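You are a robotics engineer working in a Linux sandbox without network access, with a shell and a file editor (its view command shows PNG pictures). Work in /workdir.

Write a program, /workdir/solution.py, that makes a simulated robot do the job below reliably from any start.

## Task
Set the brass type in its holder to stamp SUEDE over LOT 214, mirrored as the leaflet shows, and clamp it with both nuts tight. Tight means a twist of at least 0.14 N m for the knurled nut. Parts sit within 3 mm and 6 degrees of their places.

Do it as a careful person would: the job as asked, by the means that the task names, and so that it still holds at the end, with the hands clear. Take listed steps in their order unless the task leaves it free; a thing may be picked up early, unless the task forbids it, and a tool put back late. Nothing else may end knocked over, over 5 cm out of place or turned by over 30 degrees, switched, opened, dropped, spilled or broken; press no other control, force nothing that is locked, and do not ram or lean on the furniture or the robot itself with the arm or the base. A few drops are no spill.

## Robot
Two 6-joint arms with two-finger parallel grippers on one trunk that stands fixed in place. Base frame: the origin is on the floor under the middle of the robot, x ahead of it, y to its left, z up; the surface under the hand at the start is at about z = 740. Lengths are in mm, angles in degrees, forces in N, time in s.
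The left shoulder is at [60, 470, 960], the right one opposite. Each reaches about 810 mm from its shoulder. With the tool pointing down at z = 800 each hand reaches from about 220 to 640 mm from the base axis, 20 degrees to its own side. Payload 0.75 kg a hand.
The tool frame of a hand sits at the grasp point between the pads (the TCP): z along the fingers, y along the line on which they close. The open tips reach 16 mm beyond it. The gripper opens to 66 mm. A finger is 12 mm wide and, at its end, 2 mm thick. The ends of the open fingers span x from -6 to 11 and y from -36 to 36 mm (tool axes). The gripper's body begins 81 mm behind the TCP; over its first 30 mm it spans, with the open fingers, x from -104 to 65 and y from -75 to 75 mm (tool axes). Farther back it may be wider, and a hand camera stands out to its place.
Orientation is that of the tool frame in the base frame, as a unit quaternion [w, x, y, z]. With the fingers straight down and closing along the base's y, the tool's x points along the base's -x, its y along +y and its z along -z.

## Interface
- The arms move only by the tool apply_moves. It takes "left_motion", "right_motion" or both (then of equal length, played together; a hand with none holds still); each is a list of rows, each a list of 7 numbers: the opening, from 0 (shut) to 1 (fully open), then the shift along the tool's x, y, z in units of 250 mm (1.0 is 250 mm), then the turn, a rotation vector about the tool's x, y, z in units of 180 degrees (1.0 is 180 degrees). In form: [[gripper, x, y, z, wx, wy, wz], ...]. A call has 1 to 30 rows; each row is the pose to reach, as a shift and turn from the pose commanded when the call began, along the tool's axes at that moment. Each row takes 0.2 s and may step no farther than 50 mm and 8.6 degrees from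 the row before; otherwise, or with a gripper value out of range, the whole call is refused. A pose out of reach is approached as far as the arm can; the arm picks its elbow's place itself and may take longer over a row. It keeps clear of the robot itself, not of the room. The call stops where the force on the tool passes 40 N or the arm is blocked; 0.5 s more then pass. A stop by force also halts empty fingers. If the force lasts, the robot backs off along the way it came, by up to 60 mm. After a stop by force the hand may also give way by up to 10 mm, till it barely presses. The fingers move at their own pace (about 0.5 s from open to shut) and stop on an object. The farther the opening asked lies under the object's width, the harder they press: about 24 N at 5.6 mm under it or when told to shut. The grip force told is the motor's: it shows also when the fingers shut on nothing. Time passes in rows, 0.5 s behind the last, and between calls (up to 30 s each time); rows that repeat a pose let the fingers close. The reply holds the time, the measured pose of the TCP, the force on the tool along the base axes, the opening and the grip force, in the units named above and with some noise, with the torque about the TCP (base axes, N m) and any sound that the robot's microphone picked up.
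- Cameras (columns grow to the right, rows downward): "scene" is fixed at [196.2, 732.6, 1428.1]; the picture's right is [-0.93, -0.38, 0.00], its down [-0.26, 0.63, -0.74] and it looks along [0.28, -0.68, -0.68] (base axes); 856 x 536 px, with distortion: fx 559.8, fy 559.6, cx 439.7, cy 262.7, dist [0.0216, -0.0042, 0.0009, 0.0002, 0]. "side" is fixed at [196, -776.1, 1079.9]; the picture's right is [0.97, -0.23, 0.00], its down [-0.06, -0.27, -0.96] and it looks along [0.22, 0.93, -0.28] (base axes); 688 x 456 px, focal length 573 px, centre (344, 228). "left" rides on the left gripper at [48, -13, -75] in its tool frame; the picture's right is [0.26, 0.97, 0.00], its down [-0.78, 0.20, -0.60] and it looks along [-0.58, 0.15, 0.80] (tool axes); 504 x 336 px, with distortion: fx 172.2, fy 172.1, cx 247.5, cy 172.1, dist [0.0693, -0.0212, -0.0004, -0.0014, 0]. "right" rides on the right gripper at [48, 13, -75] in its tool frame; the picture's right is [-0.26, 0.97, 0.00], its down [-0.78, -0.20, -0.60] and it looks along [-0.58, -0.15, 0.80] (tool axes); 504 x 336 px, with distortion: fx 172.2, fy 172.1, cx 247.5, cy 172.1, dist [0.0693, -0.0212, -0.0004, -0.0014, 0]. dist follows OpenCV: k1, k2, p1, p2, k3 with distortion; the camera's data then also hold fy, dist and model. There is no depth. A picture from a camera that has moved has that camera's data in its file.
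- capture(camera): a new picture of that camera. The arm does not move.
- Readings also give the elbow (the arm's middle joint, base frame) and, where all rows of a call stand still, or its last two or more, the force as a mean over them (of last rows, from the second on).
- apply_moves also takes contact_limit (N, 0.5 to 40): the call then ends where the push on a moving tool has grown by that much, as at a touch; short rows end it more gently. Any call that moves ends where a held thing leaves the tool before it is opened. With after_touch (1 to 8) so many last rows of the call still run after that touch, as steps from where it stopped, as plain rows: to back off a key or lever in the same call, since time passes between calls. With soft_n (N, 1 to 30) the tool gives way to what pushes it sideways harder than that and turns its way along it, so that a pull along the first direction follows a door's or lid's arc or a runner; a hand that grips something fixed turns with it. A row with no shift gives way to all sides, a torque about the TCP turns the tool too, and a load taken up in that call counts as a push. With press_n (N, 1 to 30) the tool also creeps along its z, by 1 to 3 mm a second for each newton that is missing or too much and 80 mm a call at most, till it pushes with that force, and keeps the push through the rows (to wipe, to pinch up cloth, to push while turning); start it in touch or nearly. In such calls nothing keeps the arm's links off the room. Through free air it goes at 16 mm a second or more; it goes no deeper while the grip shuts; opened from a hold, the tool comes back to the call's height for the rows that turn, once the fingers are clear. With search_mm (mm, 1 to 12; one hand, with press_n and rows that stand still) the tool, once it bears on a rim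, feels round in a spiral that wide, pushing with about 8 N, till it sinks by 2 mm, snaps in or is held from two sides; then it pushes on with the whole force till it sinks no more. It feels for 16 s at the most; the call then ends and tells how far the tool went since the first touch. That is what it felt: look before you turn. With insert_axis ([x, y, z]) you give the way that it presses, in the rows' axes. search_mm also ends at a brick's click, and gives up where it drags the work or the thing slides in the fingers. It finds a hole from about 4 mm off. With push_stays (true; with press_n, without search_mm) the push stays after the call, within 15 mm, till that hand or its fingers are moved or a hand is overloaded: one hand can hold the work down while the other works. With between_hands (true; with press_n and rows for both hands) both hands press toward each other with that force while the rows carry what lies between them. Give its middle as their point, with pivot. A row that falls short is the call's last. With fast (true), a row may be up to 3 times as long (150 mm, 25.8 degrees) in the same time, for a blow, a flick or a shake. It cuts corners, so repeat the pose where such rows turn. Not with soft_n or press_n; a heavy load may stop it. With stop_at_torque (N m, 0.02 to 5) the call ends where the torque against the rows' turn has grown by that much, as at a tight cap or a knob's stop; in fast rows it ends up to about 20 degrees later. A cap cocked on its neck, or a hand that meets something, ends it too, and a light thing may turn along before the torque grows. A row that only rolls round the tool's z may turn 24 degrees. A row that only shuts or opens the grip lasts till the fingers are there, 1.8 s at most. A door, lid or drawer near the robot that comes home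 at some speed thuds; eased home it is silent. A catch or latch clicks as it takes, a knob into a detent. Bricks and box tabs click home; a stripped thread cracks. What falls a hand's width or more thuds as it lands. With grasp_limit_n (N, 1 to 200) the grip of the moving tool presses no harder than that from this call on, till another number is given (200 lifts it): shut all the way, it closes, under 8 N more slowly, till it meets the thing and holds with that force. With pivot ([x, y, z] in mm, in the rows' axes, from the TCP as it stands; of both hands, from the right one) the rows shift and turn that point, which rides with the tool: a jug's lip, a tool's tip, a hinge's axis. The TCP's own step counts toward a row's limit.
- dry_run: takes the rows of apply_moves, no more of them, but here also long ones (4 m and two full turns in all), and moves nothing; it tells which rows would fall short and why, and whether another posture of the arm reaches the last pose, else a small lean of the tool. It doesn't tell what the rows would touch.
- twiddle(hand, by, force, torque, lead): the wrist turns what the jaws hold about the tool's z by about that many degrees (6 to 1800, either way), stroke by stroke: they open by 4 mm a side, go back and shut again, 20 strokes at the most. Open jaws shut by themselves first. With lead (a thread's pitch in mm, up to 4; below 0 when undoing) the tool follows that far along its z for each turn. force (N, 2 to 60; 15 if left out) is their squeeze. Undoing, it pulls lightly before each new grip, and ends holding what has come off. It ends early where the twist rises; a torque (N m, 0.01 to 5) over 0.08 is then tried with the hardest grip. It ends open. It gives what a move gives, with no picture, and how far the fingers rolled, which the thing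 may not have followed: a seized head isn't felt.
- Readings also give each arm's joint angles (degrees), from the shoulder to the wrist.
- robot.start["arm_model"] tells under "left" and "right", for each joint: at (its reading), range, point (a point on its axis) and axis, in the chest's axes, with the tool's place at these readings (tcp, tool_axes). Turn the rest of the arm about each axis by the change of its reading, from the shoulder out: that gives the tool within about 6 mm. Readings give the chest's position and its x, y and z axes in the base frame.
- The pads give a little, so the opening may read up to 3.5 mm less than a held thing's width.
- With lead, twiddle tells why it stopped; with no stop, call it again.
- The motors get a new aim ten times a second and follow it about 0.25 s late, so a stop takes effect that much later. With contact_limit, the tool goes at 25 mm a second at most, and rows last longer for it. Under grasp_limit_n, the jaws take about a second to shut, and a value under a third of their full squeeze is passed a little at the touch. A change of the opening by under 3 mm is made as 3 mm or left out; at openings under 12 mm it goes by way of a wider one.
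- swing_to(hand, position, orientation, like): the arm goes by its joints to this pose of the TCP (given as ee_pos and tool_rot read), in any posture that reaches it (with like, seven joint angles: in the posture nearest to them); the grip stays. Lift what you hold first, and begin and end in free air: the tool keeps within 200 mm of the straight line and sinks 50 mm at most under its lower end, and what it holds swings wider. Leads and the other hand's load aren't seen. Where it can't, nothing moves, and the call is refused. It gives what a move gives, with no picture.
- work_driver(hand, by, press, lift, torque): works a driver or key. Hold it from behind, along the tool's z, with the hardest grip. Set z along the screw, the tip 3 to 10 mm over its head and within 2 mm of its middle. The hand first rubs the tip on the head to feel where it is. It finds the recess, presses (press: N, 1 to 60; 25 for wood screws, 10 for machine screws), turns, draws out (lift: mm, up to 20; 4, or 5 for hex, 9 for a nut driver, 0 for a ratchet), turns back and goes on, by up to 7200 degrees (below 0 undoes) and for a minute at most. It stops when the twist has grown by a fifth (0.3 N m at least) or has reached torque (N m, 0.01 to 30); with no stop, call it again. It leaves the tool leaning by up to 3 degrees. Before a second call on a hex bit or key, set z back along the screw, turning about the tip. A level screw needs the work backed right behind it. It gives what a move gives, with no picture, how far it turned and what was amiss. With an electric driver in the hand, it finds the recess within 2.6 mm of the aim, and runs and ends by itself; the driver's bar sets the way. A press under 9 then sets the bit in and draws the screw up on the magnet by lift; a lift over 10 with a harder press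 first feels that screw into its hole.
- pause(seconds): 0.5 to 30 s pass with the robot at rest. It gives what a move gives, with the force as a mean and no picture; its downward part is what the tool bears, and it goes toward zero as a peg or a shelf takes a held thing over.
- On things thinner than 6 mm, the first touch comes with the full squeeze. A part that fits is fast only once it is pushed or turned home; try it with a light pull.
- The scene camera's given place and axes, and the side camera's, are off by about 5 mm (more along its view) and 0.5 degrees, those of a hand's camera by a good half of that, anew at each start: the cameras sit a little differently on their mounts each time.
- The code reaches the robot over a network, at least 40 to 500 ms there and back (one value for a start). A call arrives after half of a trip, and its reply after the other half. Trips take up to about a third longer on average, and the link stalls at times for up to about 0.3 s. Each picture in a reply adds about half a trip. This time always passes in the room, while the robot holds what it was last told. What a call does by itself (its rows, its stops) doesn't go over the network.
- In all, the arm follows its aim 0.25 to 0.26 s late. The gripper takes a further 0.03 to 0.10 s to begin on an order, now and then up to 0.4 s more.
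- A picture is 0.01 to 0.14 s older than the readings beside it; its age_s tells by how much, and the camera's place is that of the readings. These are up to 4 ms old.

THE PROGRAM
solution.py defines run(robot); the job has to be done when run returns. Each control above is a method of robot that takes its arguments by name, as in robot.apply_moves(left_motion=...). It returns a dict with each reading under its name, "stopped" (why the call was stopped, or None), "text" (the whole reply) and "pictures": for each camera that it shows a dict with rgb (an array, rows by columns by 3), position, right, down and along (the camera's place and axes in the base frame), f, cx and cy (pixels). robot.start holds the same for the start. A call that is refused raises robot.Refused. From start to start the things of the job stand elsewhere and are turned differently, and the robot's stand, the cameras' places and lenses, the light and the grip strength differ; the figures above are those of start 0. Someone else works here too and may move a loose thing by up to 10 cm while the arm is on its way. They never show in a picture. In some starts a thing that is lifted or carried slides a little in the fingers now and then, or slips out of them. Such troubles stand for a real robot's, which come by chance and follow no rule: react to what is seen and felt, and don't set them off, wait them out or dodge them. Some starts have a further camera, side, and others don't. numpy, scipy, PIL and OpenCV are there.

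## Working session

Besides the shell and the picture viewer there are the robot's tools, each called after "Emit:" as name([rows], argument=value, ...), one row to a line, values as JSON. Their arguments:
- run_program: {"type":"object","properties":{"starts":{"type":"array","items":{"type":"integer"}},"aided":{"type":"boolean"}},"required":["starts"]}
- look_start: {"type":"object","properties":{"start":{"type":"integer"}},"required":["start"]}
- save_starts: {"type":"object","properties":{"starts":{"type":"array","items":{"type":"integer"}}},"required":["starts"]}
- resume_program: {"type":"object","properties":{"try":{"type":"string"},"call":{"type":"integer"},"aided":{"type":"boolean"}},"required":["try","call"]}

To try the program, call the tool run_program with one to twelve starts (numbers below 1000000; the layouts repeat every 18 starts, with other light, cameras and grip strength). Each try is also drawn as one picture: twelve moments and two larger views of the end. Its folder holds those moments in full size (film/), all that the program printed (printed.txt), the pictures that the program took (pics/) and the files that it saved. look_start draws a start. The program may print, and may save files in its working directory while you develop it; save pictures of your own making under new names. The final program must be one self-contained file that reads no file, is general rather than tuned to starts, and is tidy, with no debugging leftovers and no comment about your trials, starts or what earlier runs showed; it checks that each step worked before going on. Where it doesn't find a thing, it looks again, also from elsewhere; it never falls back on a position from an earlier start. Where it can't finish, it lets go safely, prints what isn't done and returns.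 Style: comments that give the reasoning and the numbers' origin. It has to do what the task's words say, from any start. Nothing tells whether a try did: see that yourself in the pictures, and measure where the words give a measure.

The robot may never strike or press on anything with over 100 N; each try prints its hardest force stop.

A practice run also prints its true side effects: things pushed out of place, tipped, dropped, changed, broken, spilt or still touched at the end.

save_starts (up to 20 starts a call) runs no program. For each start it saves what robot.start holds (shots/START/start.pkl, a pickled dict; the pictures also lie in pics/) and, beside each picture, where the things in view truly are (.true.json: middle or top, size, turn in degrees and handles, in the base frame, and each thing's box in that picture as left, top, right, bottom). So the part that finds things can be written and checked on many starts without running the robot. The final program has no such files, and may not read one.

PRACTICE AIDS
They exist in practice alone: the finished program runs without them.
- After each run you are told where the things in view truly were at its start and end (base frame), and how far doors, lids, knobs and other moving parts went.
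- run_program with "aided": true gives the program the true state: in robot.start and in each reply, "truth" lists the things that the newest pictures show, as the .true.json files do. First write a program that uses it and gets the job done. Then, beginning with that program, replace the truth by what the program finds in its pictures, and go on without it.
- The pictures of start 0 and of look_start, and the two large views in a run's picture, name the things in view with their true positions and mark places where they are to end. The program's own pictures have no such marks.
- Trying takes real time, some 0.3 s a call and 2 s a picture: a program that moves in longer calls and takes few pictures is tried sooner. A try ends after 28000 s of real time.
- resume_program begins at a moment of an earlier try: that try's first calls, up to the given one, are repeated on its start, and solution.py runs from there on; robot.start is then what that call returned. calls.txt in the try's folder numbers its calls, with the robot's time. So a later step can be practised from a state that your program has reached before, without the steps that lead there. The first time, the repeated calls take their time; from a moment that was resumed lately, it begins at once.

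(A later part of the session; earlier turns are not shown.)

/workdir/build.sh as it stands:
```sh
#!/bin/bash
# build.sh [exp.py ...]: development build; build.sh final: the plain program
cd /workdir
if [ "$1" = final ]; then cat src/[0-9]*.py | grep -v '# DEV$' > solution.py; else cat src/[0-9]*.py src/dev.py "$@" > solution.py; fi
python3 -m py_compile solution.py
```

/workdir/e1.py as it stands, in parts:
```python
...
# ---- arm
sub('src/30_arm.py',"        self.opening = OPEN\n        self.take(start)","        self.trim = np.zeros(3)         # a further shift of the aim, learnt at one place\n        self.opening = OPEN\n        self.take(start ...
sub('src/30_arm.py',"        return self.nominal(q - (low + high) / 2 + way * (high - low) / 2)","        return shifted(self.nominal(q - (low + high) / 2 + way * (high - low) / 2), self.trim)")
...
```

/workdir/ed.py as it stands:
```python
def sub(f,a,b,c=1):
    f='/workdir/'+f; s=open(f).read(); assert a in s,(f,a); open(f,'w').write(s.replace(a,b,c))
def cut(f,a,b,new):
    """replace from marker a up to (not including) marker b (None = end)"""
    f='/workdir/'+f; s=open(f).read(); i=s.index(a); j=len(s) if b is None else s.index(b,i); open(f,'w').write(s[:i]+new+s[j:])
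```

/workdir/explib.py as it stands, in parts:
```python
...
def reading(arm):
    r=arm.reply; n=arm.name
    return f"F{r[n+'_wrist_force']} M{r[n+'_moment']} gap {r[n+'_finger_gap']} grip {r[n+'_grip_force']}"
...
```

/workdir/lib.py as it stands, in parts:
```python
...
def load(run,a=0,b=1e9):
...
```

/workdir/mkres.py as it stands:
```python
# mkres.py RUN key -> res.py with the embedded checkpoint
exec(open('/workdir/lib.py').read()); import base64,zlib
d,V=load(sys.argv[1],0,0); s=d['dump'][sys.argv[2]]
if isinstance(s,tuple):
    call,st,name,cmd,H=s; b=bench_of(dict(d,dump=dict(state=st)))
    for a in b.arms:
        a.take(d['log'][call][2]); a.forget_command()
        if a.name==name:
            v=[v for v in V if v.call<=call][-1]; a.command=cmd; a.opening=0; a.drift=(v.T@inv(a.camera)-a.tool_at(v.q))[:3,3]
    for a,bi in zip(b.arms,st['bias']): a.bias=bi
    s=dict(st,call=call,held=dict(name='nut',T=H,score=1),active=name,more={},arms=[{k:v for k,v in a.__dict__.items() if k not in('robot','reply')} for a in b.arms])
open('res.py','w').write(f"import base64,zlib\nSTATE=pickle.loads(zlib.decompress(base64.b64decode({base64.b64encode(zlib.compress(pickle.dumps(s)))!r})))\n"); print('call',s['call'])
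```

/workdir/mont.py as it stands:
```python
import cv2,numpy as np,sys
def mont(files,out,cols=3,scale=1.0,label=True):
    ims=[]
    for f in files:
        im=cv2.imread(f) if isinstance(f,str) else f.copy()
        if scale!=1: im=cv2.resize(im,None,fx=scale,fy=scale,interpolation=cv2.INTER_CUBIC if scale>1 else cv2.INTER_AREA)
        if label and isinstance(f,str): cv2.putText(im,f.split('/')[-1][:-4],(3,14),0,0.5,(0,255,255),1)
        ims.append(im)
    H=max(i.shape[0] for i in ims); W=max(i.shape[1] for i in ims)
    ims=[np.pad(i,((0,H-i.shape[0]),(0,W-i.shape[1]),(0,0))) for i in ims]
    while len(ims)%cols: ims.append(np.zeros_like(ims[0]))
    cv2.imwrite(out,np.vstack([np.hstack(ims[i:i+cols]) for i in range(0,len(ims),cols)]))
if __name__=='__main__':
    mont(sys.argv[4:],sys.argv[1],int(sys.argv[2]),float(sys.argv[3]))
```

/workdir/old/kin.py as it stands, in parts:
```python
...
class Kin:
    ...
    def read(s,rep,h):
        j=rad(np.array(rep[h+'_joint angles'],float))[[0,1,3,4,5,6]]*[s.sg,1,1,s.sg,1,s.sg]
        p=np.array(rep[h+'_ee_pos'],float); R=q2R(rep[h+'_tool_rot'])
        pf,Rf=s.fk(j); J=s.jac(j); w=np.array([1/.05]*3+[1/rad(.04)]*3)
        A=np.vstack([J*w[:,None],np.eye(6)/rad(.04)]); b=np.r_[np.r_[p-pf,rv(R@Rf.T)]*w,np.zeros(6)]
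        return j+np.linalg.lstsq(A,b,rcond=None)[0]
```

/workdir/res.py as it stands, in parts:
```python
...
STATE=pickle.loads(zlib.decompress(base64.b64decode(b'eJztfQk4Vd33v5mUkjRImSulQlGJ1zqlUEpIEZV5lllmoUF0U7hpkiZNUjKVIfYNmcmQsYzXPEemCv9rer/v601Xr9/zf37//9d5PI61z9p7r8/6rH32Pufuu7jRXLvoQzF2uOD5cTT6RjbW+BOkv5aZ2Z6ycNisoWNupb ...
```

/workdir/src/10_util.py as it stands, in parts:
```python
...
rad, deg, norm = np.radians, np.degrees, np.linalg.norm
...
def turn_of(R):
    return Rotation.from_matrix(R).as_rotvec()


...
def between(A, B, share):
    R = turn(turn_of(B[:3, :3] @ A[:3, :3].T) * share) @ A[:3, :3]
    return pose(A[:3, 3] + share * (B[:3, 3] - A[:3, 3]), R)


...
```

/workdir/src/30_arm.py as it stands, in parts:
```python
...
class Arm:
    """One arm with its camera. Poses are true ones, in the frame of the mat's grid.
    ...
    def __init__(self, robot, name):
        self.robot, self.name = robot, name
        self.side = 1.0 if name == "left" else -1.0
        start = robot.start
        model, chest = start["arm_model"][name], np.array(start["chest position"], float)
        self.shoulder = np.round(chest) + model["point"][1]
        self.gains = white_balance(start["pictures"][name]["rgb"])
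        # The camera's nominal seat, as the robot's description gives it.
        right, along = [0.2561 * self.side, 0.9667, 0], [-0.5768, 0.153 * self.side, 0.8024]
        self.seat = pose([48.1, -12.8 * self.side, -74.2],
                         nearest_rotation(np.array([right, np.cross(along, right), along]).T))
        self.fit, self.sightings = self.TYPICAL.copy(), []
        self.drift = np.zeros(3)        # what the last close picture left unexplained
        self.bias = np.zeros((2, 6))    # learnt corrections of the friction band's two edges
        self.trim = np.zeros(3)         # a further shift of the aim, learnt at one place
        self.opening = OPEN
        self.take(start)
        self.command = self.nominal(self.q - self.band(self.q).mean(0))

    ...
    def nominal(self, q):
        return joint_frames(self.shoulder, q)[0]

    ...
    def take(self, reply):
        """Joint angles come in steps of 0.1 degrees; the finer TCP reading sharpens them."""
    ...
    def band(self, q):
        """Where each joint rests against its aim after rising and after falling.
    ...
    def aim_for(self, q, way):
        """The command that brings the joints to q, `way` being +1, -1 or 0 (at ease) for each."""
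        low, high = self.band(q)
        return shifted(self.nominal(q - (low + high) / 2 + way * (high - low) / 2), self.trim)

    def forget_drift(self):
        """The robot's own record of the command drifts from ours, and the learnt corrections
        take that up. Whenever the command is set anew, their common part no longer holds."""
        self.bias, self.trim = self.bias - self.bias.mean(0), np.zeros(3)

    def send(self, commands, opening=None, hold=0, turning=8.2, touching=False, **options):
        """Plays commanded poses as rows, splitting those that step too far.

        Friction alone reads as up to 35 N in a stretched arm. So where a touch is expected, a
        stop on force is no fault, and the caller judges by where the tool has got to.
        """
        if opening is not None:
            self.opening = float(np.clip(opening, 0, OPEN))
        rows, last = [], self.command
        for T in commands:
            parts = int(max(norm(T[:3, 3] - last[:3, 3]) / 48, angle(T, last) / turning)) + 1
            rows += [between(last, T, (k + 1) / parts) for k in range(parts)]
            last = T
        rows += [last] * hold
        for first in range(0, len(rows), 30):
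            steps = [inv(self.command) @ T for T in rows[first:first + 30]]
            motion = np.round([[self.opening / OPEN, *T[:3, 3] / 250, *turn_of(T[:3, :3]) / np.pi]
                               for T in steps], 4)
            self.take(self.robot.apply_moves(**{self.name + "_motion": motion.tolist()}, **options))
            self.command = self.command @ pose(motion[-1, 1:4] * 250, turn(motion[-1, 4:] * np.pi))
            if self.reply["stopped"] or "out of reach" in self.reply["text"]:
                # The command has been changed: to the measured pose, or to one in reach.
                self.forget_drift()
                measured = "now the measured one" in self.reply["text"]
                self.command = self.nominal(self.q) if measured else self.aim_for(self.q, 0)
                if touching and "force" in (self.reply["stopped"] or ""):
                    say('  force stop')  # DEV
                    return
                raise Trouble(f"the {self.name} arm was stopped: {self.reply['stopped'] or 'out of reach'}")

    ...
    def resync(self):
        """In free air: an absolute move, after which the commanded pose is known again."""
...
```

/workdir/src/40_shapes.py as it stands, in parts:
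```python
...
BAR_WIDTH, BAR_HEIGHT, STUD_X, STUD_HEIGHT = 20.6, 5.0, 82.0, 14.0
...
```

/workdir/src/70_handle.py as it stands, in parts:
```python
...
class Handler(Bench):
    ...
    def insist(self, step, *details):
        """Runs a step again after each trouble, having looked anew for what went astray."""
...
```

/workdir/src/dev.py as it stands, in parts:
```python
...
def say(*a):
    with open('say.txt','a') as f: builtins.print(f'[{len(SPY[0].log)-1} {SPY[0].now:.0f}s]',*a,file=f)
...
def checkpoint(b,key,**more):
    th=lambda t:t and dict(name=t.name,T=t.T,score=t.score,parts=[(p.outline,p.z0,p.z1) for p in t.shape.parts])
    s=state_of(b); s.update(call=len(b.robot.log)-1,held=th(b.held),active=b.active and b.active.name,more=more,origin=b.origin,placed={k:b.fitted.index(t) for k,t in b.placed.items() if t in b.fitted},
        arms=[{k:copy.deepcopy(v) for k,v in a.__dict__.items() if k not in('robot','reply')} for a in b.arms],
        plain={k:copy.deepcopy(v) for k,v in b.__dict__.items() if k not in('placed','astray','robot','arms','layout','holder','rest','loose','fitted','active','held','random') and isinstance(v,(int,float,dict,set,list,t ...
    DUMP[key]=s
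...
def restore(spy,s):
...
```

```bash
cd /workdir && cat > m57.py <<'E'
exec(open('lib.py').read())
import re
for run in ['042_start5','042_start1','039_start5','036_start2','036_start5','036_start17']:
    d=pickle.load(open(f'runs/{run}/log.pkl','rb'))
    for i,(n,kw,rep) in enumerate(d['log']):
        if rep.get('stopped') and n=='apply_moves':
            h='left' if 'left_motion' in kw else 'right'
            t=rep['text']
            print(run,i,'STOP:',rep['stopped'][:400])
            print('   text:',[l for l in t.split('\n') if not re.match(r'(left|right|chest|time)',l)])
            m=np.array(kw[h+'_motion']); print('   rows',len(m),'last',m[-1,1:4]*250,'before',d['log'][i-1][2].get(h+'_ee_pos'),'pos',rep[h+'_ee_pos'],'F',rep[h+'_wrist_force'])
            n2,kw2,rep2=d['log'][i+1]
            if n2=='apply_moves':
                m=np.array(kw2[h+'_motion']); print('   next rows',len(m),'last',m[-1,1:4]*250,'pos',rep2[h+'_ee_pos'])
E
python3 m57.py | cut -c1-700 | head -70
```

```text
042_start5 152 STOP: stopped in row 1 (left hand): the force on the tool passed its limit at 40 N (the readings are from after the stop); the commanded pose is now the measured one
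   text: ['stops so far: 1, the hardest at 40 N', 'stopped in row 1 (left hand): the force on the tool passed its limit at 40 N (the readings are from after the stop); the commanded pose is now the measured one']
   rows 4 last [0. 0. 0.] before [507.9, 14.9, 776.1] pos [507.8, 14.2, 776.1] F [13.6, -12.5, 1.0]
   next rows 5 last [ 14.2  -10.9  -61.55] pos [513.0, 23.0, 822.2]
042_start5 294 STOP: stopped in row 6 (left hand): the force on the tool passed its limit at 40 N (the readings are from after the stop); the commanded pose is now the measured one
   text: ['stops so far: 2, the hardest at 40 N', 'stopped in row 6 (left hand): the force on the tool passed its limit at 40 N (the readings are from after the stop); the commanded pose is now the measured one']
   rows 6 last [ 2.32 -0.4   8.33] before [509.6, 55.1, 786.4] pos [510.4, 54.6, 784.7] F [8.9, -6.4, 3.2]
   next rows 8 last [  6.77  -1.07 -11.  ] pos [511.3, 50.9, 803.5]
042_start5 328 STOP: stopped in row 6 (left hand): the force on the tool passed its limit at 40 N (the readings are from after the stop); the commanded pose is now the measured one
   text: ['stops so far: 3, the hardest at 40 N', 'stopped in row 6 (left hand): the force on the tool passed its limit at 40 N (the readings are from after the stop); the commanded pose is now the measured one']
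   rows 6 last [1.93 0.68 8.33] before [509.4, 56.0, 787.1] pos [509.6, 55.7, 784.5] F [12.2, -9.3, 5.3]
   next rows 8 last [  7.7   -1.53 -10.82] pos [515.1, 55.8, 802.6]
042_start5 470 STOP: stopped in row 6 (left hand): the held thing left the tool; the commanded pose is now the measured one
   text: ['stops so far: 3, the hardest at 40 N', 'stopped in row 6 (left hand): the held thing left the tool; the commanded pose is now the measured one']
   rows 9 last [  5.85  -6.6  -59.  ] before None pos [357.9, 318.8, 817.9] F [-3.6, 1.2, -0.7]
   next rows 4 last [0. 0. 0.] pos [357.7, 318.9, 818.0]
042_start5 915 STOP: stopped in row 5 (left hand): the torque grew by the amount asked; the commanded pose is now the measured one
   text: ['stops so far: 3, the hardest at 40 N', 'stopped in row 5 (left hand): the torque grew by the amount asked; the commanded pose is now the measured one']
   rows 5 last [0. 0. 0.] before [491.3, 88.9, 787.0] pos [494.9, 88.2, 786.8] F [5.2, -3.0, -3.3]
   next rows 4 last [0. 0. 0.] pos [492.6, 89.0, 786.6]
042_start1 113 STOP: stopped in row 8 (left hand): the held thing left the tool; the commanded pose is now the measured one
   text: ['stopped in row 8 (left hand): the held thing left the tool; the commanded pose is now the measured one']
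   rows 9 last [ -2.73  -2.08 -65.17] before None pos [350.2, 20.8, 825.3] F [-1.4, 2.7, -0.3]
   next rows 4 last [0. 0. 0.] pos [349.9, 20.5, 825.5]
042_start1 272 STOP: stopped in row 7 (left hand): the held thing left the tool; the commanded pose is now the measured one
   text: ['stopped in row 7 (left hand): the held thing left the tool; the commanded pose is now the measured one']
   rows 8 last [ 13.38   4.28 -55.47] before None pos [414.4, -10.5, 822.5] F [-4.7, 8.0, -1.2]
   next rows 4 last [0. 0. 0.] pos [414.6, -10.5, 822.6]
039_start5 161 STOP: stopped in row 7 (left hand): the force on the tool passed its limit at 40 N (the readings are from after the stop); the commanded pose is now the measured one
   text: ['stops so far: 1, the hardest at 40 N', 'stopped in row 7 (left hand): the force on the tool passed its limit at 40 N (the readings are from after the stop); the commanded pose is now the measured one']
   rows 7 last [13.23 -1.88  5.2 ] before [506.9, 5.3, 777.6] pos [508.2, -4.7, 776.7] F [-5.5, 5.1, -0.1]
   next rows 8 last [ 26.38  -8.75 -58.52] pos [510.7, -7.2, 835.4]
039_start5 312 STOP: stopped in row 6 (left hand): the force on the tool passed its limit at 40 N (the readings are from after the stop); the commanded pose is now the measured one
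   text: ['stops so far: 2, the hardest at 40 N', 'stopped in row 6 (left hand): the force on the tool passed its limit at 40 N (the readings are from after the stop); the commanded pose is now the measured one']
   rows 6 last [1.78 0.8  8.33] before [509.5, 56.2, 788.1] pos [509.8, 55.4, 785.7] F [8.5, -7.2, 4.7]
   next rows 7 last [ 15.1   -8.43 -51.55] pos [512.9, 53.0, 832.6]
036_start2 288 STOP: stopped in row 8 (left hand): the force on the tool passed its limit at 40 N (the readings are from after the stop); the commanded pose is now the measured one
   text: ['stops so far: 1, the hardest at 40 N', 'stopped in row 8 (left hand): the force on the tool passed its limit at 40 N (the readings are from after the stop); the commanded pose is now the measured one']
   rows 9 last [ 0.25 -0.85  1.82] before [440.3, 99.1, 803.6] pos [440.6, 99.3, 803.8] F [9.6, -7.8, 5.7]
   next rows 6 last [ -2.62  -2.15 -10.5 ] pos [439.6, 97.7, 817.1]
036_start2 464 STOP: stopped in row 8 (left hand): the force on the tool passed its limit at 40 N (the readings are from after the stop); the commanded pose is now the measured one
   text: ['stops so far: 2, the hardest at 40 N', 'stopped in row 8 (left hand): the force on the tool passed its limit at 40 N (the readings are from after the stop); the commanded pose is now the measured one']
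   rows 9 last [ 0.55 -0.8   2.3 ] before [404.8, 23.5, 805.4] pos [404.6, 23.6, 805.9] F [11.1, -13.0, 5.9]
   next rows 6 last [ 1.28 -3.23 -4.15] pos [401.5, 25.5, 810.9]
036_start2 517 STOP: stopped in row 7 (right hand): the force on the tool passed its limit at 40 N (the readings are from after the stop); the commanded pose is now the measured one
   text: ['stops so far: 3, the hardest at 40 N', 'stopped in row 7 (right hand): the force on the tool passed its limit at 40 N (the readings are from after the stop); the commanded pose is now the measured one']
   rows 7 last [ 4.77  1.62 -3.73] before [397.2, 52.7, 781.0] pos [396.8, 51.5, 782.6] F [1.1, -0.6, -0.8]
   next rows 7 last [-22.3  -12.8  -56.33] pos [402.6, 51.4, 836.3]
036_start2 593 STOP: stopped in row 7 (left hand): the force on the tool passed its limit at 40 N (the readings are from after the stop); the commanded pose is now the measured one
   text: ['stops so far: 4, the hardest at 40 N', 'stopped in row 7 (left hand): the force on the tool passed its limit at 40 N (the readings are from after the stop); the commanded pose is now the measured one']
   rows 10 last [-5.75 -0.05 10.43] before [402.9, 63.4, 795.9] pos [403.4, 63.5, 796.1] F [-6.2, 7.1, 3.7]
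   next rows 7 last [ 16.62   2.9  -22.55] pos [400.3, 59.5, 823.1]
036_start2 630 STOP: stopped in row 8 (left hand): the force on the tool passed its limit at 40 N (the readings are from after the stop); the commanded pose is now the measured one
   text: ['stops so far: 5, the hardest at 40 N', 'stopped in row 8 (left hand): the force on the tool passed its limit at 40 N (the readings are from after the stop); the commanded pose is now the measured one']
   rows 10 last [-6.07 -0.2  10.15] before [403.0, 66.4, 794.9] pos [404.1, 65.6, 794.8] F [-6.6, 5.6, 1.8]
   next rows 7 last [ 23.47  -2.7  -30.02] pos [407.4, 61.4, 829.0]
036_start2 671 STOP: stopped in row 9 (left hand): the force on the tool passed its limit at 40 N (the readings are from after the stop); the commanded pose is now the measured one
   text: ['stops so far: 6, the hardest at 40 N', 'stopped in row 9 (left hand): the force on the tool passed its limit at 40 N (the readings are from after the stop); the commanded pose is now the measured one']
   rows 9 last [-6.1  -0.05 10.08] before [403.6, 66.1, 795.0] pos [406.1, 65.6, 794.7] F [-1.9, 3.7, 2.8]
   next rows 7 last [ 22.52  -2.25 -28.98] pos [406.9, 64.7, 830.6]
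036_start2 771 STOP: stopped in row 8 (left hand): the force on the tool passed its limit at 42 N (the readings are from after the stop); the commanded pose is now the measured one
   text: ['stops so far: 7, the hardest at 42 N', 'stopped in row 8 (left hand): the force on the tool passed its limit at 42 N (the readings are from after the stop); the commanded pose is now the measured one']
   rows 9 last [-1.35  0.7   1.43] before [408.5, 61.7, 806.9] pos [409.5, 59.9, 807.3] F [7.9, -4.7, 2.6]
   next rows 5 last [-7.65  4.17  0.28] pos [405.5, 64.8, 807.8]
036_start2 816 STOP: stopped in row 8 (left hand): the force on the tool passed its limit at 40 N (the readings are from after the stop); the commanded pose is now the measured one
   text: ['stops so far: 8, the hardest at 42 N', 'stopped in row 8 (left hand): the force on the tool passed its limit at 40 N (the readings are from after the stop); the commanded pose is now the measured one']
   rows 9 last [-0.07  0.2   0.53] before [404.5, 65.8, 794.0] pos [404.3, 66.0, 794.1] F [-4.8, 5.7, 1.5]
   next rows 7 last [ 21.15  -1.32 -24.32] pos [408.1, 60.7, 826.5]
036_start5 564 STOP: stopped in row 9 (left hand): the force on the tool passed its limit at 40 N (the readings are from after the stop); the commanded pose is now the measured one
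   text: ['stops so far: 1, the hardest at 40 N', 'stopped in row 9 (left hand): the force on the tool passed its limit at 40 N (the readings are from after the stop); the commanded pose is now the measured one']Traceback (most recent call last):
  File "/workdir/m57.py", line 4, in <module>
    d=pickle.load(open(f'runs/{run}/log.pkl','rb'))
                  ~~~~^^^^^^^^^^^^^^^^^^^^^^^^^^^^
FileNotFoundError: [Errno 2] No such file or directory: 'runs/036_start17/log.pkl'
```

```bash
cd /workdir && cat > m58.py <<'E'
exec(open('lib.py').read())
import re
class R: pass
for run in ['042_start5','042_start1','039_start5','036_start2','036_start5','039_start2','039_start0','042_start3','042_start17']:
    try: d=pickle.load(open(f'runs/{run}/log.pkl','rb'))
    except Exception: continue
    R.start=d['log'][0][2]; arms={n:Arm(R,n) for n in('left','right')}
    F={f['call']:f for f in d['dump'].get('follow',[])}
    for i,(n,kw,rep) in enumerate(d['log']):
        if rep.get('stopped') and n=='apply_moves':
            h='left' if 'left_motion' in kw else 'right'; a=arms[h]; a.take(rep)
            sag=(a.aim_for(a.q,0)-a.nominal(a.q))[:3,3]
            out=[]
            for j in range(i+1,min(i+7,len(d['log']))):
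                if d['log'][j][0]=='swing_to': out.append('resync'); continue
                if j in F and F[j]['arm']==h:
                    f=F[j]; out.append(str(np.round((a.nominal(f['q'])-a.nominal(f['path'][-1]))[:3,3],1))+('*' if d['log'][j][2]['stopped'] else ''))
            print(run,i,rep['stopped'][30:50],'sag',sag,'|',' '.join(out[:4]))
E
python3 m58.py | sed 's/  */ /g' | cut -c1-220
```

```text
042_start5 152 the force on the too sag [ 5.78 -5.41 23.7 ] | [ 4.7 -3. 18.5] resync [ 1. -0.6 1.5] [ 0.6 -0.2 -1.1]
042_start5 294 the force on the too sag [ 5.63 -4.95 22.11] | [ 3.3 -2.9 16.3] [ 2.3 -3.2 15.5] resync [-0.2 1.1 -0. ]
042_start5 328 the force on the too sag [ 5.65 -4.95 21.99] | [ 7. 0.9 15.7] [ 3.2 -2.3 14.7] resync [ 1.7 -0.3 -1.7]
042_start5 470 the held thing left sag [ 3.88 -1.91 6.43] | [ 4.4 -1.4 5.5] resync [0.3 0.2 0.1] [-0.2 0.5 -0.5]
042_start5 915 the torque grew by t sag [ 5.36 -4.76 20.21] | [ 1.8 -2.8 17.7] resync [ 0.1 0.1 -1. ] [0.7 0.1 2.1]
042_start1 113 the held thing left sag [ 3.15 -4.75 17.49] | [ 1.9 -2.2 11. ] resync [-1.4 0.3 -1. ] [ 0.1 -1.2 1.5]
042_start1 272 the held thing left sag [ 3.64 -4.97 20.97] | [ 1.3 -5.5 16.5] resync [ 0.8 -2.8 5.1] [ 0.2 -2.2 0.8]
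039_start5 161 the force on the too sag [ 5.57 -5.5 24.75] | [ 1.8 -2.5 19.6] resync [ 0.8 0.3 -0.5] [ 0.1 -0. 1.1]
039_start5 312 the force on the too sag [ 5.61 -4.93 22.02] | [ 2.6 -2.6 15.2] resync [ 0.8 0.3 -1.3] [ 0.2 -0.1 0.7]
036_start2 288 the force on the too sag [ 4.67 -4.44 16.94] | [-0.9 -1.5 -2.6] resync [ 0.6 1.2 -2.2] [-0.2 0.2 1.3]
036_start2 464 the force on the too sag [ 4.02 -5.11 19.18] | [-3. 2. -9.1] resync [-1.4 1.9 0. ] [ 0.6 -0.1 -0.5]
036_start2 517 the force on the to sag [ 4.28 6.41 22.25] | [ 5.5 -0.3 18.7] resync [0.6 0.4 0.9] [ 0.8 -0.7 0.8]
036_start2 593 the force on the too sag [ 4.77 -4.44 15.71] | [-2.8 -3.8 2.3] resync [ 0.4 -0.5 3.7] [0.8 0.1 1. ]
036_start2 630 the force on the too sag [ 4.8 -4.32 15.5 ] | [ 3.6 -3.9 8.6] resync [-1. -1.3 0.6] [-0.4 -0.1 -0.1]
036_start2 671 the force on the too sag [ 4.82 -4.3 15.54] | [ 1.1 -0.6 9.8] resync [-1.7 0.8 2.1] [ 0.4 -0.3 -0.1]
036_start2 771 the force on the too sag [ 4.6 -4.14 15.88] | [ -3.8 5. -10.9] resync [1.1 0.1 0.9] [-1.9 0.8 -0.9]
036_start2 816 the force on the too sag [ 4.82 -4.35 15.51] | [ 4.1 -5.1 8.2] resync [-1.5 -1.4 -0.3] [1.1 0.8 0.8]
036_start5 564 the force on the too sag [ 5.25 -5.06 21.18] | [-1.4 -1. -2.5] resync [-0.5 0.3 -1.2] [-0.6 0.3 1.1]
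036_start5 607 the force on the too sag [ 5.29 -5.07 21.09] | [-3.6 -2. -4.6] resync [0.7 0.2 1.3] [ 0.1 0.6 -0.7]
```

```bash
cd /workdir && cat > m58.py <<'E'
exec(open('lib.py').read())
class R: pass
for run in ['042_start5','042_start1','039_start5','039_start2','039_start0','042_start3','042_start17']:
    try: d=pickle.load(open(f'runs/{run}/log.pkl','rb'))
    except Exception: continue
    R.start=d['log'][0][2]; arms={n:Arm(R,n) for n in('left','right')}
    F={f['call']:f for f in d['dump'].get('follow',[])}
    for i,(n,kw,rep) in enumerate(d['log']):
        if rep.get('stopped') and n=='apply_moves':
            h='left' if 'left_motion' in kw else 'right'; a=arms[h]; a.take(rep)
            a.bias=[f for c,f in F.items() if c<i and f['arm']==h][-1]['bias']
            lo,hi=a.band(a.q)
            j=[j for j in range(i+1,i+7) if j in F][0]; f=F[j]
            print(run,i,'mid',deg(lo+hi)/2,'miss',deg(f['path'][-1]-f['q']),'rot',deg(turn_of(a.aim_for(a.q,0)[:3,:3]@a.nominal(a.q)[:3,:3].T)),deg(turn_of(a.nominal(f['q'])[:3,:3]@a.nominal(f['path'][-1])[:3,:3].T)))
E
python3 m58.py | sed 's/  */ /g' | cut -c1-220
```

```text
042_start5 152 mid [-0.06 1.84 0.45 0.32 0.21 -0.09] miss [-0.14 1.83 -0.46 0.39 0.8 -0.57] rot [-1.88 -1.7 0.1 ] [-1.62 -1.61 -0.1 ]
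042_start5 294 mid [-0. 1.78 0.55 0.21 -0.14 0.05] miss [-0.01 1.58 -0.12 0.06 0.12 0.18] rot [-1.58 -1.52 0.08] [-1.09 -1.12 0.22]
042_start5 328 mid [0.04 1.82 0.42 0.01 0.15 0.07] miss [-0.43 1.36 0.24 -0.21 -0.14 -0.01] rot [-1.56 -1.8 0.05] [-0.79 -1.24 0.35]
042_start5 470 mid [ 0.03 0.83 0.35 -0.13 -0.12 0.25] miss [-0.19 0.5 0.61 0.21 -0.21 -0.04] rot [-0.43 -0.97 0.11] [-0.53 -0.75 0.29]
042_start5 915 mid [ 0.01 1.71 0.54 0.05 -0.1 -0.05] miss [ 0.02 1.34 0.82 0.2 -1.05 0.3 ] rot [-1.5 -1.53 -0.04] [-0.92 -0.71 0.42]
042_start1 113 mid [-0.06 1.4 0.58 0.04 -0.09 -0.14] miss [-0.04 1.18 -0.01 0.03 0.24 0.03] rot [-1.6 -1.02 -0.06] [-1.19 -0.76 0.09]
042_start1 272 mid [-0.02 1.61 0.52 0.16 -0.05 -0.19] miss [ 0.13 1.06 1.03 0.21 -0.36 0.09] rot [-1.77 -1.06 -0.12] [-1.57 -0.78 0.04]
039_start5 161 mid [-0.04 2.14 0.01 0.29 0.27 -0.07] miss [-0.02 3.09 -2.85 0.41 1.87 -0.56] rot [-1.84 -1.6 0.07] [-1.64 -1.45 -0.07]
039_start5 312 mid [-0.04 1.79 0.51 0.14 0.08 0.01] miss [ 0.01 1.74 -0.68 0.11 0.75 0.07] rot [-1.65 -1.72 0.1 ] [-1.24 -1.3 0.18]
```

```bash
cd /workdir && cat ed.py && python3 - <<'E'
from ed import *
f='src/30_arm.py'
cut(f,'    def forget_drift(self):','    def send(self','')
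E
grep -n "forget_drift\|def send" -A1 src/30_arm.py; grep -h "spot\|STEP" runs/042_start5/say.txt | cut -c1-130 | head -50
```

```text
def sub(f,a,b,c=1):
    f='/workdir/'+f; s=open(f).read(); assert a in s,(f,a); open(f,'w').write(s.replace(a,b,c))
def cut(f,a,b,new):
    """replace from marker a up to (not including) marker b (None = end)"""
    f='/workdir/'+f; s=open(f).read(); i=s.index(a); j=len(s) if b is None else s.index(b,i); open(f,'w').write(s[:i]+new+s[j:])
197:    def send(self, commands, opening=None, hold=0, turning=8.2, touching=False, **options):
198-        """Plays commanded poses as rows, splitting those that step too far.
--
219:                self.forget_drift()
220-                measured = "now the measured one" in self.reply["text"]
--
325:        self.forget_drift()
326-        T = self.aim_for(self.q, 0)
[0 0s] STEP finding the parts
[51 107s]   spot nut [584.62 223.42] ('nut', array([585.09, 222.54, 744.5 ]), 0, np.float64(0.46))
[58 125s]   spot nut [ 562.62 -184.58] ('nut', array([ 562.3 , -185.42,  744.5 ]), 0, np.float64(0.55))
[58 125s]   spot nut [336.62  51.42] False
[58 125s]   spot nut [ 468.62 -368.58] False
[58 125s]   spot nut [ 580.62 -252.58] False
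[58 125s]   spot nut [624.62 313.42] False
[58 125s]   spot nut [536.62 411.42] False
[58 125s]   spot nut [696.62 183.42] False
[58 125s]   spot nut [318.62 179.42] False
[64 142s]   spot type [ 468.62 -390.58] ('type', array([ 468.7 , -392.43,  749.65]), 101, np.float64(0.48))
[69 159s]   spot type [480.62 161.42] ('7', array([479.69, 162.25, 762.93]), 0, 0.93)
[73 166s]   spot type [432.62 177.42] ('O', array([433.85, 176.4 , 762.97]), 0, 0.94)
[77 174s]   spot type [624.62 299.42] ('D', array([627.83, 298.9 , 752.99]), 0, 0.95)
[77 174s]   spot type [ 424.62 -194.58] False
[77 174s]   spot type [ 418.62 -312.58] False
[77 174s]   spot type [396.62 -58.58] False
[77 174s]   spot type [358.62  99.42] False
[77 174s]   spot type [ 582.62 -246.58] False
[77 174s]   spot type [320.62 167.42] False
[81 182s]   spot type [340.62 299.42] ('2', array([342.65, 300.7 , 753.01]), 0, 0.96)
[81 182s]   spot type [344.62  53.42] False
[81 182s]   spot type [ 338.62 -212.58] False
[87 198s]   spot spacer [420.62 337.42] ('spacer', array([420.79, 337.21, 759.98]), 0, np.float64(0.48))
[87 198s]   spot spacer [708.62 189.42] False
[87 198s]   spot spacer [560.62 359.42] False
[87 198s]   spot spacer [504.62 379.42] False
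[87 198s]   spot spacer [ 712.62 -332.58] False
[87 198s]   spot spacer [684.62 195.42] False
[87 198s]   spot spacer [592.62 371.42] False
[87 198s]   spot spacer [ 426.62 -364.58] False
[87 198s] STEP setting the type
[160 360s]   spot type [494.62  -4.58] False
[160 360s]   spot type [ 446.62 -122.58] False
[160 360s]   spot type [494.92  -6.32] False
[309 664s]   spot type [338.62 -48.58] False
[309 664s]   spot type [ 410.62 -118.58] False
[309 664s]   spot type [ 432.62 -118.58] False
[309 664s]   spot type [337.47 -47.25] False
[343 735s]   spot type [336.62 -46.58] False
[343 735s]   spot type [ 388.62 -132.58] False
[343 735s]   spot type [338.03 -47.61] False
[479 1014s]   spot type [350.62 299.42] False
[479 1014s]   spot type [390.62 259.42] False
[479 1014s]   spot type [342.95 298.91] False
[577 1219s] STEP laying on the bar
[604 1286s] STEP tightening the first nut
[806 1621s] STEP tightening the second nut
```

```bash
cd /workdir && python3 - <<'E'
from ed import *
f='src/30_arm.py'
cut(f,'                # The command has been changed: to the measured','                if touching and','''                # The robot has changed the command to the pose that holds the arm where it is.
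                # After a stop, that lies about three quarters of the sag over the reading.
                share = 0.75 if self.reply["stopped"] else 1
                self.command = between(self.nominal(self.q), self.aim_for(self.q, 0), share)
''')
sub(f,'        self.forget_drift()\n        T = self.aim_for','        self.trim = np.zeros(3)\n        T = self.aim_for')
E
sed -n 195,228p src/30_arm.py; cat m56.py; cat m46.py
```

```text
        return shifted(self.nominal(q - (low + high) / 2 + way * (high - low) / 2), self.trim)

    def send(self, commands, opening=None, hold=0, turning=8.2, touching=False, **options):
        """Plays commanded poses as rows, splitting those that step too far.

        Friction alone reads as up to 35 N in a stretched arm. So where a touch is expected, a
        stop on force is no fault, and the caller judges by where the tool has got to.
        """
        if opening is not None:
            self.opening = float(np.clip(opening, 0, OPEN))
        rows, last = [], self.command
        for T in commands:
            parts = int(max(norm(T[:3, 3] - last[:3, 3]) / 48, angle(T, last) / turning)) + 1
            rows += [between(last, T, (k + 1) / parts) for k in range(parts)]
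            last = T
        rows += [last] * hold
        for first in range(0, len(rows), 30):
            steps = [inv(self.command) @ T for T in rows[first:first + 30]]
            motion = np.round([[self.opening / OPEN, *T[:3, 3] / 250, *turn_of(T[:3, :3]) / np.pi]
                               for T in steps], 4)
            self.take(self.robot.apply_moves(**{self.name + "_motion": motion.tolist()}, **options))
            self.command = self.command @ pose(motion[-1, 1:4] * 250, turn(motion[-1, 4:] * np.pi))
            if self.reply["stopped"] or "out of reach" in self.reply["text"]:
                # The robot has changed the command to the pose that holds the arm where it is.
                # After a stop, that lies about three quarters of the sag over the reading.
                share = 0.75 if self.reply["stopped"] else 1
                self.command = between(self.nominal(self.q), self.aim_for(self.q, 0), share)
                if touching and "force" in (self.reply["stopped"] or ""):
                    say('  force stop')  # DEV
                    return
                raise Trouble(f"the {self.name} arm was stopped: {self.reply['stopped'] or 'out of reach'}")

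    def follow(self, path, opening=None, ease=True, learning=0.35, **options):
        """Goes through joint positions, one a row, leading each joint by its friction.
exec(open('/workdir/m46.py').read().split("if __"+"name__")[0])
def show(b,t,goals):
    t0=time.time(); m=b.plan(t,goals); G=t.T@m.grasp
    print(t.name,t.at,m.arm.name,'rough',m.rough,'final',m.final,'w',round(m.width,1),'line',m.line,m.middle,'dir',G[:3,2],deg(m.arm.joints_for(G)).round(),'->',m.target[:3,3],round(yaw(m.target)),round(time.time()-t0,1),'s')
    return m
if __name__=='__main__':
    d,b=job_of('042_start3','piece3'); t=b.find('D'); goals=[b.holder.T@shifted(b.seat_of(ROW_Y,3),-5*X)]
    m=show(b,t,goals); t.T=m.rest; show(b,t,goals)
    t=[o for o in b.loose if o.name=='E'][0]; show(b,t,goals)
    d,b=job_of('042_start17','laying on the bar'); t=b.find('bar'); goals=[b.holder.T@pose([0,0,32],about(Z,h)) for h in (0,180)]
    m=show(b,t,goals); t.T=m.rest; show(b,t,goals)
    d,b=job_of('042_start5','laying on the bar'); t=b.find('bar'); goals=[b.holder.T@pose([0,0,32],about(Z,h)) for h in (0,180)]
    m=show(b,t,goals)
exec(open('/workdir/lib.py').read())
def job_of(run,key):
    d,V=load(run,0,0); s=d['dump'][key]; b=bench_of(d,key)
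    for a,st in zip(b.arms,s['arms']): a.__dict__.update(st)
    b.placed={k:b.fitted[i] for k,i in s['placed'].items()}; b.active={a.name:a for a in b.arms}.get(s['active']); return d,b
if __name__=='__main__':
    d,b=job_of('039_start5','piece8'); t=b.find('spacer'); seat=b.seat_of(-ROW_Y,3)
    goals=[b.holder.T@shifted(seat,-5*X)@pose(R=about(Z,h)) for h in (0,180)]
    P=Planner(b,t,goals)
    for st in (1,2):
        for g in np.flatnonzero(np.isfinite(P.put[st])):
            arm,fr,w=P.grips[g]; T=P.states[st]@fr; c=P.put[st,g]
            cr=P.crowding(False,st,g)
            if st==1: print(arm.name,w,'dir',b.local(T)[:3,2].round(2),round(c,1),cr.min().round(1),deg(arm.joints_for(T@pose([-3,0,-13]))).round())
```

```bash
cd /workdir && ls exp*.py; tail -n 30 exp21.py; python3 m56.py 2>&1 | sed 's/  */ /g' | cut -c1-260
```

```text
exp1.py
exp10.py
exp11.py
exp12.py
exp2.py
exp20.py
exp21.py
exp22.py
exp3.py
exp4.py
exp5.py
exp6.py
exp7.py
exp8.py
exp9.py
explib.py
def main(spy):
    b=restore(spy,STATE); arm=b.arms[0]
    R=from_above(X)   # closing along the holder's x, so the tool's x runs across the pocket
    def at(x,y,z,R=R): return b.holder.T@pose([x,y,z],R)@pose([-PAD_X,0,-TIP])
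    def tip(): return apply(b.local(arm.tool),[PAD_X,0,TIP])
    b.travel(arm,b.hover(at(0,ROW_Y,0)),OPEN); b.check_holder([arm.look()]); arm.grip(0)
    say('tool x in holder',R[:,0],arm.gap)
    def touch(x,y0,y1,z,R=R):
        arm.approach(at(x,y0,z,R),8*Z); arm.settle(at(x,y0,z,R),1,0.7,4*Z)
        arm.line(at(x,y1,z,R),step=1.5,learning=0); a=tip(); f=arm.reply['left_wrist_force']
        arm.line(at(x,y1+np.sign(y1-y0)*1.5,z,R),step=1.5,learning=0); c=tip()
        arm.line(at(x,y0,z,R),step=3,learning=0)
        say('z',z,'to',y1,a,f[1],c,arm.reply['left_wrist_force'][1])
    for z in (-2,-6):
        touch(0,ROW_Y,ROW_Y+8.5,z); touch(0,ROW_Y,ROW_Y-8.5,z)
    for y,s in ((39.5,1),(-45.7,-1)):
        arm.line(at(0,tip()[1],15)); arm.line(at(0,y+s*18,15))
        for z in (-2,-6,-11,-16,-21): touch(0,y+s*(13-0.29*z),y+s*(3.3-0.29*z),z)
    arm.line(at(0,tip()[1],15)); arm.line(at(0,0,15))
    for k in range(2):
        arm.approach(at(0,0,-3),8*Z,4,learning=0); say('top',tip())
    arm.line(at(0,0,35)); arm.grip(OPEN); b.check_holder([arm.look()])
D [677.04 207.15 753.01] left rough True final False w 23.6 line [ 0.24 -0.95 -0.21] [0. 0. 2.7] dir [ 0.35 -0.39 -0.85] [ -17. 65. 44. -20. 46. -115.] -> [424.11 164.48 763. ] 0 2.8 s
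D [424.11 164.48 763. ] left rough False final True w 16.0 line [ 0. -1. 0.] [0. 0. 2.7] dir [ 0.38 0. -0.92] [-45. 33. 105. 35. 30. 107.] -> [488.11 14.29 768.42] -82 0.2 s
E [655.18 259.47 752.88] left rough False final False w 19.0 line [-1. 0. 0.] [0. 0. 2.7] dir [ 0.67 0.24 -0.71] [-28. 56. 68. 62. 38. -93.] -> [432.11 212.48 765.35] 0 0.9 s
bar [638.91 53.78 758.28] left rough True final False w 20.8 line [ 0. 0.91 -0.42] [35. 0. 0.] dir [ 0.34 -0.52 -0.78] [-26. 68. 40. -28. 42. -88.] -> [682.78 367.81 751.21] 180 0.8 s
bar [682.78 367.81 742.5 ] left rough False final True w 20.6 line [0. 1. 0.] [0. 0. 0.] dir [ 0.5 -0. -0.87] [ -9. 57. 62. 9. 32. 167.] -> [479.48 63.22 795.4 ] 92 0.3 s
bar [572.82 14.28 758.29] left rough False final True w 21.2 line [ 0. 0.98 -0.17] [0. 0. 0.] dir [ 0.2 -0.48 -0.85] [ -37. 68. 37. -16. 48. -121.] -> [475.19 -4.95 799.16] 91 0.4 s
```

```bash
cd /workdir && cat > exp30.py <<'E'
def main(spy):
    b=restore(spy,STATE)
    for a in b.arms:
        if a is b.active: a.resync()
    steps=[("setting the type", b.set_type),("laying on the bar", lambda: b.insist(b.set_bar)),
           ("tightening the first nut", lambda: b.insist(b.set_nut, STUD_X)),("tightening the second nut", lambda: b.insist(b.set_nut, -STUD_X))]
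    for name,f in steps[FIRST:LAST]:
        say('STEP',name); checkpoint(b,name); f()
    b.insist(b.stand_back)
E
python3 mkres.py 042_start17 'laying on the bar' && echo "FIRST,LAST=1,4" >> res.py && ./build.sh res.py exp30.py; ls runs/042_start17; tail -3 runs/042_start17/calls.txt
```

```text
call 493
calls.txt
film
film.png
log.pkl
pics
printed.txt
say.txt
solution.py
541 1140.4 s apply_moves
542 1141.2 s swing_to
543 1146.1 s apply_moves
```

Emit:
resume_program(try="042_start17", call=493, aided=true)

```text
start 17: the program ran to its end; ended at 2442 s after 691 calls; force stops 0; side effects: ls nut1 is still touched; picture: runs/043_start17/film.png
truly, at the start (base frame, mm): type holder middle [501.0, 83.0, 759.0], turned 92.0 degrees; brass type middle [421.0, -212.0, 753.0], turned -98.0 degrees; brass type middle [623.0, 258.0, 756.0], turned -142.0 degrees; brass type middle [444.0, -150.0, 753.0], turned -114.0 degrees; brass type middle [422.0, 343.0, 753.0], turned 55.0 degrees; brass type middle [530.0, 373.0, 763.0], turned 89.0 degrees; brass type middle [581.0, -44.0, 753.0], turned 170.0 degrees; brass type middle [388.0, 58.0, 753.0], turned 156.0 degrees; brass type middle [416.0, -73.0, 753.0], turned -92.0 degrees; spacer block middle [567.0, 433.0, 760.0], turned -104.0 degrees; brass type middle [579.0, 94.0, 753.0], turned -14.0 degrees; brass type middle [485.0, -56.0, 753.0], turned 88.0 degrees; brass type middle [594.0, -283.0, 763.0], turned 156.0 degrees; clamp bar middle [657.0, 73.0, 758.0], turned -93.0 degrees; knurled nut middle [712.0, 344.0, 744.0], turned -157.0 degrees; knurled nut middle [402.0, -154.0, 744.0], turned 98.0 degrees
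truly, at the end (base frame, mm): type holder middle [501.0, 83.0, 759.0], turned 92.0 degrees; brass type middle [477.0, 124.0, 769.0], turned 92.0 degrees; brass type middle [478.0, 103.0, 769.0], turned 92.0 degrees; brass type middle [480.0, 41.0, 769.0], turned 92.0 degrees; brass type middle [479.0, 62.0, 769.0], turned 92.0 degrees; brass type middle [479.0, 83.0, 769.0], turned 92.0 degrees; brass type middle [517.0, 128.0, 769.0], turned 92.0 degrees; brass type middle [517.0, 111.0, 769.0], turned 92.0 degrees; brass type middle [518.0, 94.0, 769.0], turned 92.0 degrees; spacer block middle [518.0, 82.0, 766.0], turned 92.0 degrees; brass type middle [519.0, 69.0, 769.0], turned 92.0 degrees; brass type middle [519.0, 56.0, 769.0], turned 92.0 degrees; brass type middle [519.0, 41.0, 769.0], turned 92.0 degrees; clamp bar middle [499.0, 82.0, 767.0], turned -88.0 degrees; knurled nut middle [496.0, 165.0, 774.0], turned -59.0 degrees; knurled nut middle [501.0, 1.0, 776.0], turned -100.0 degrees
EXC Trouble('the fingers missed the nut')
```

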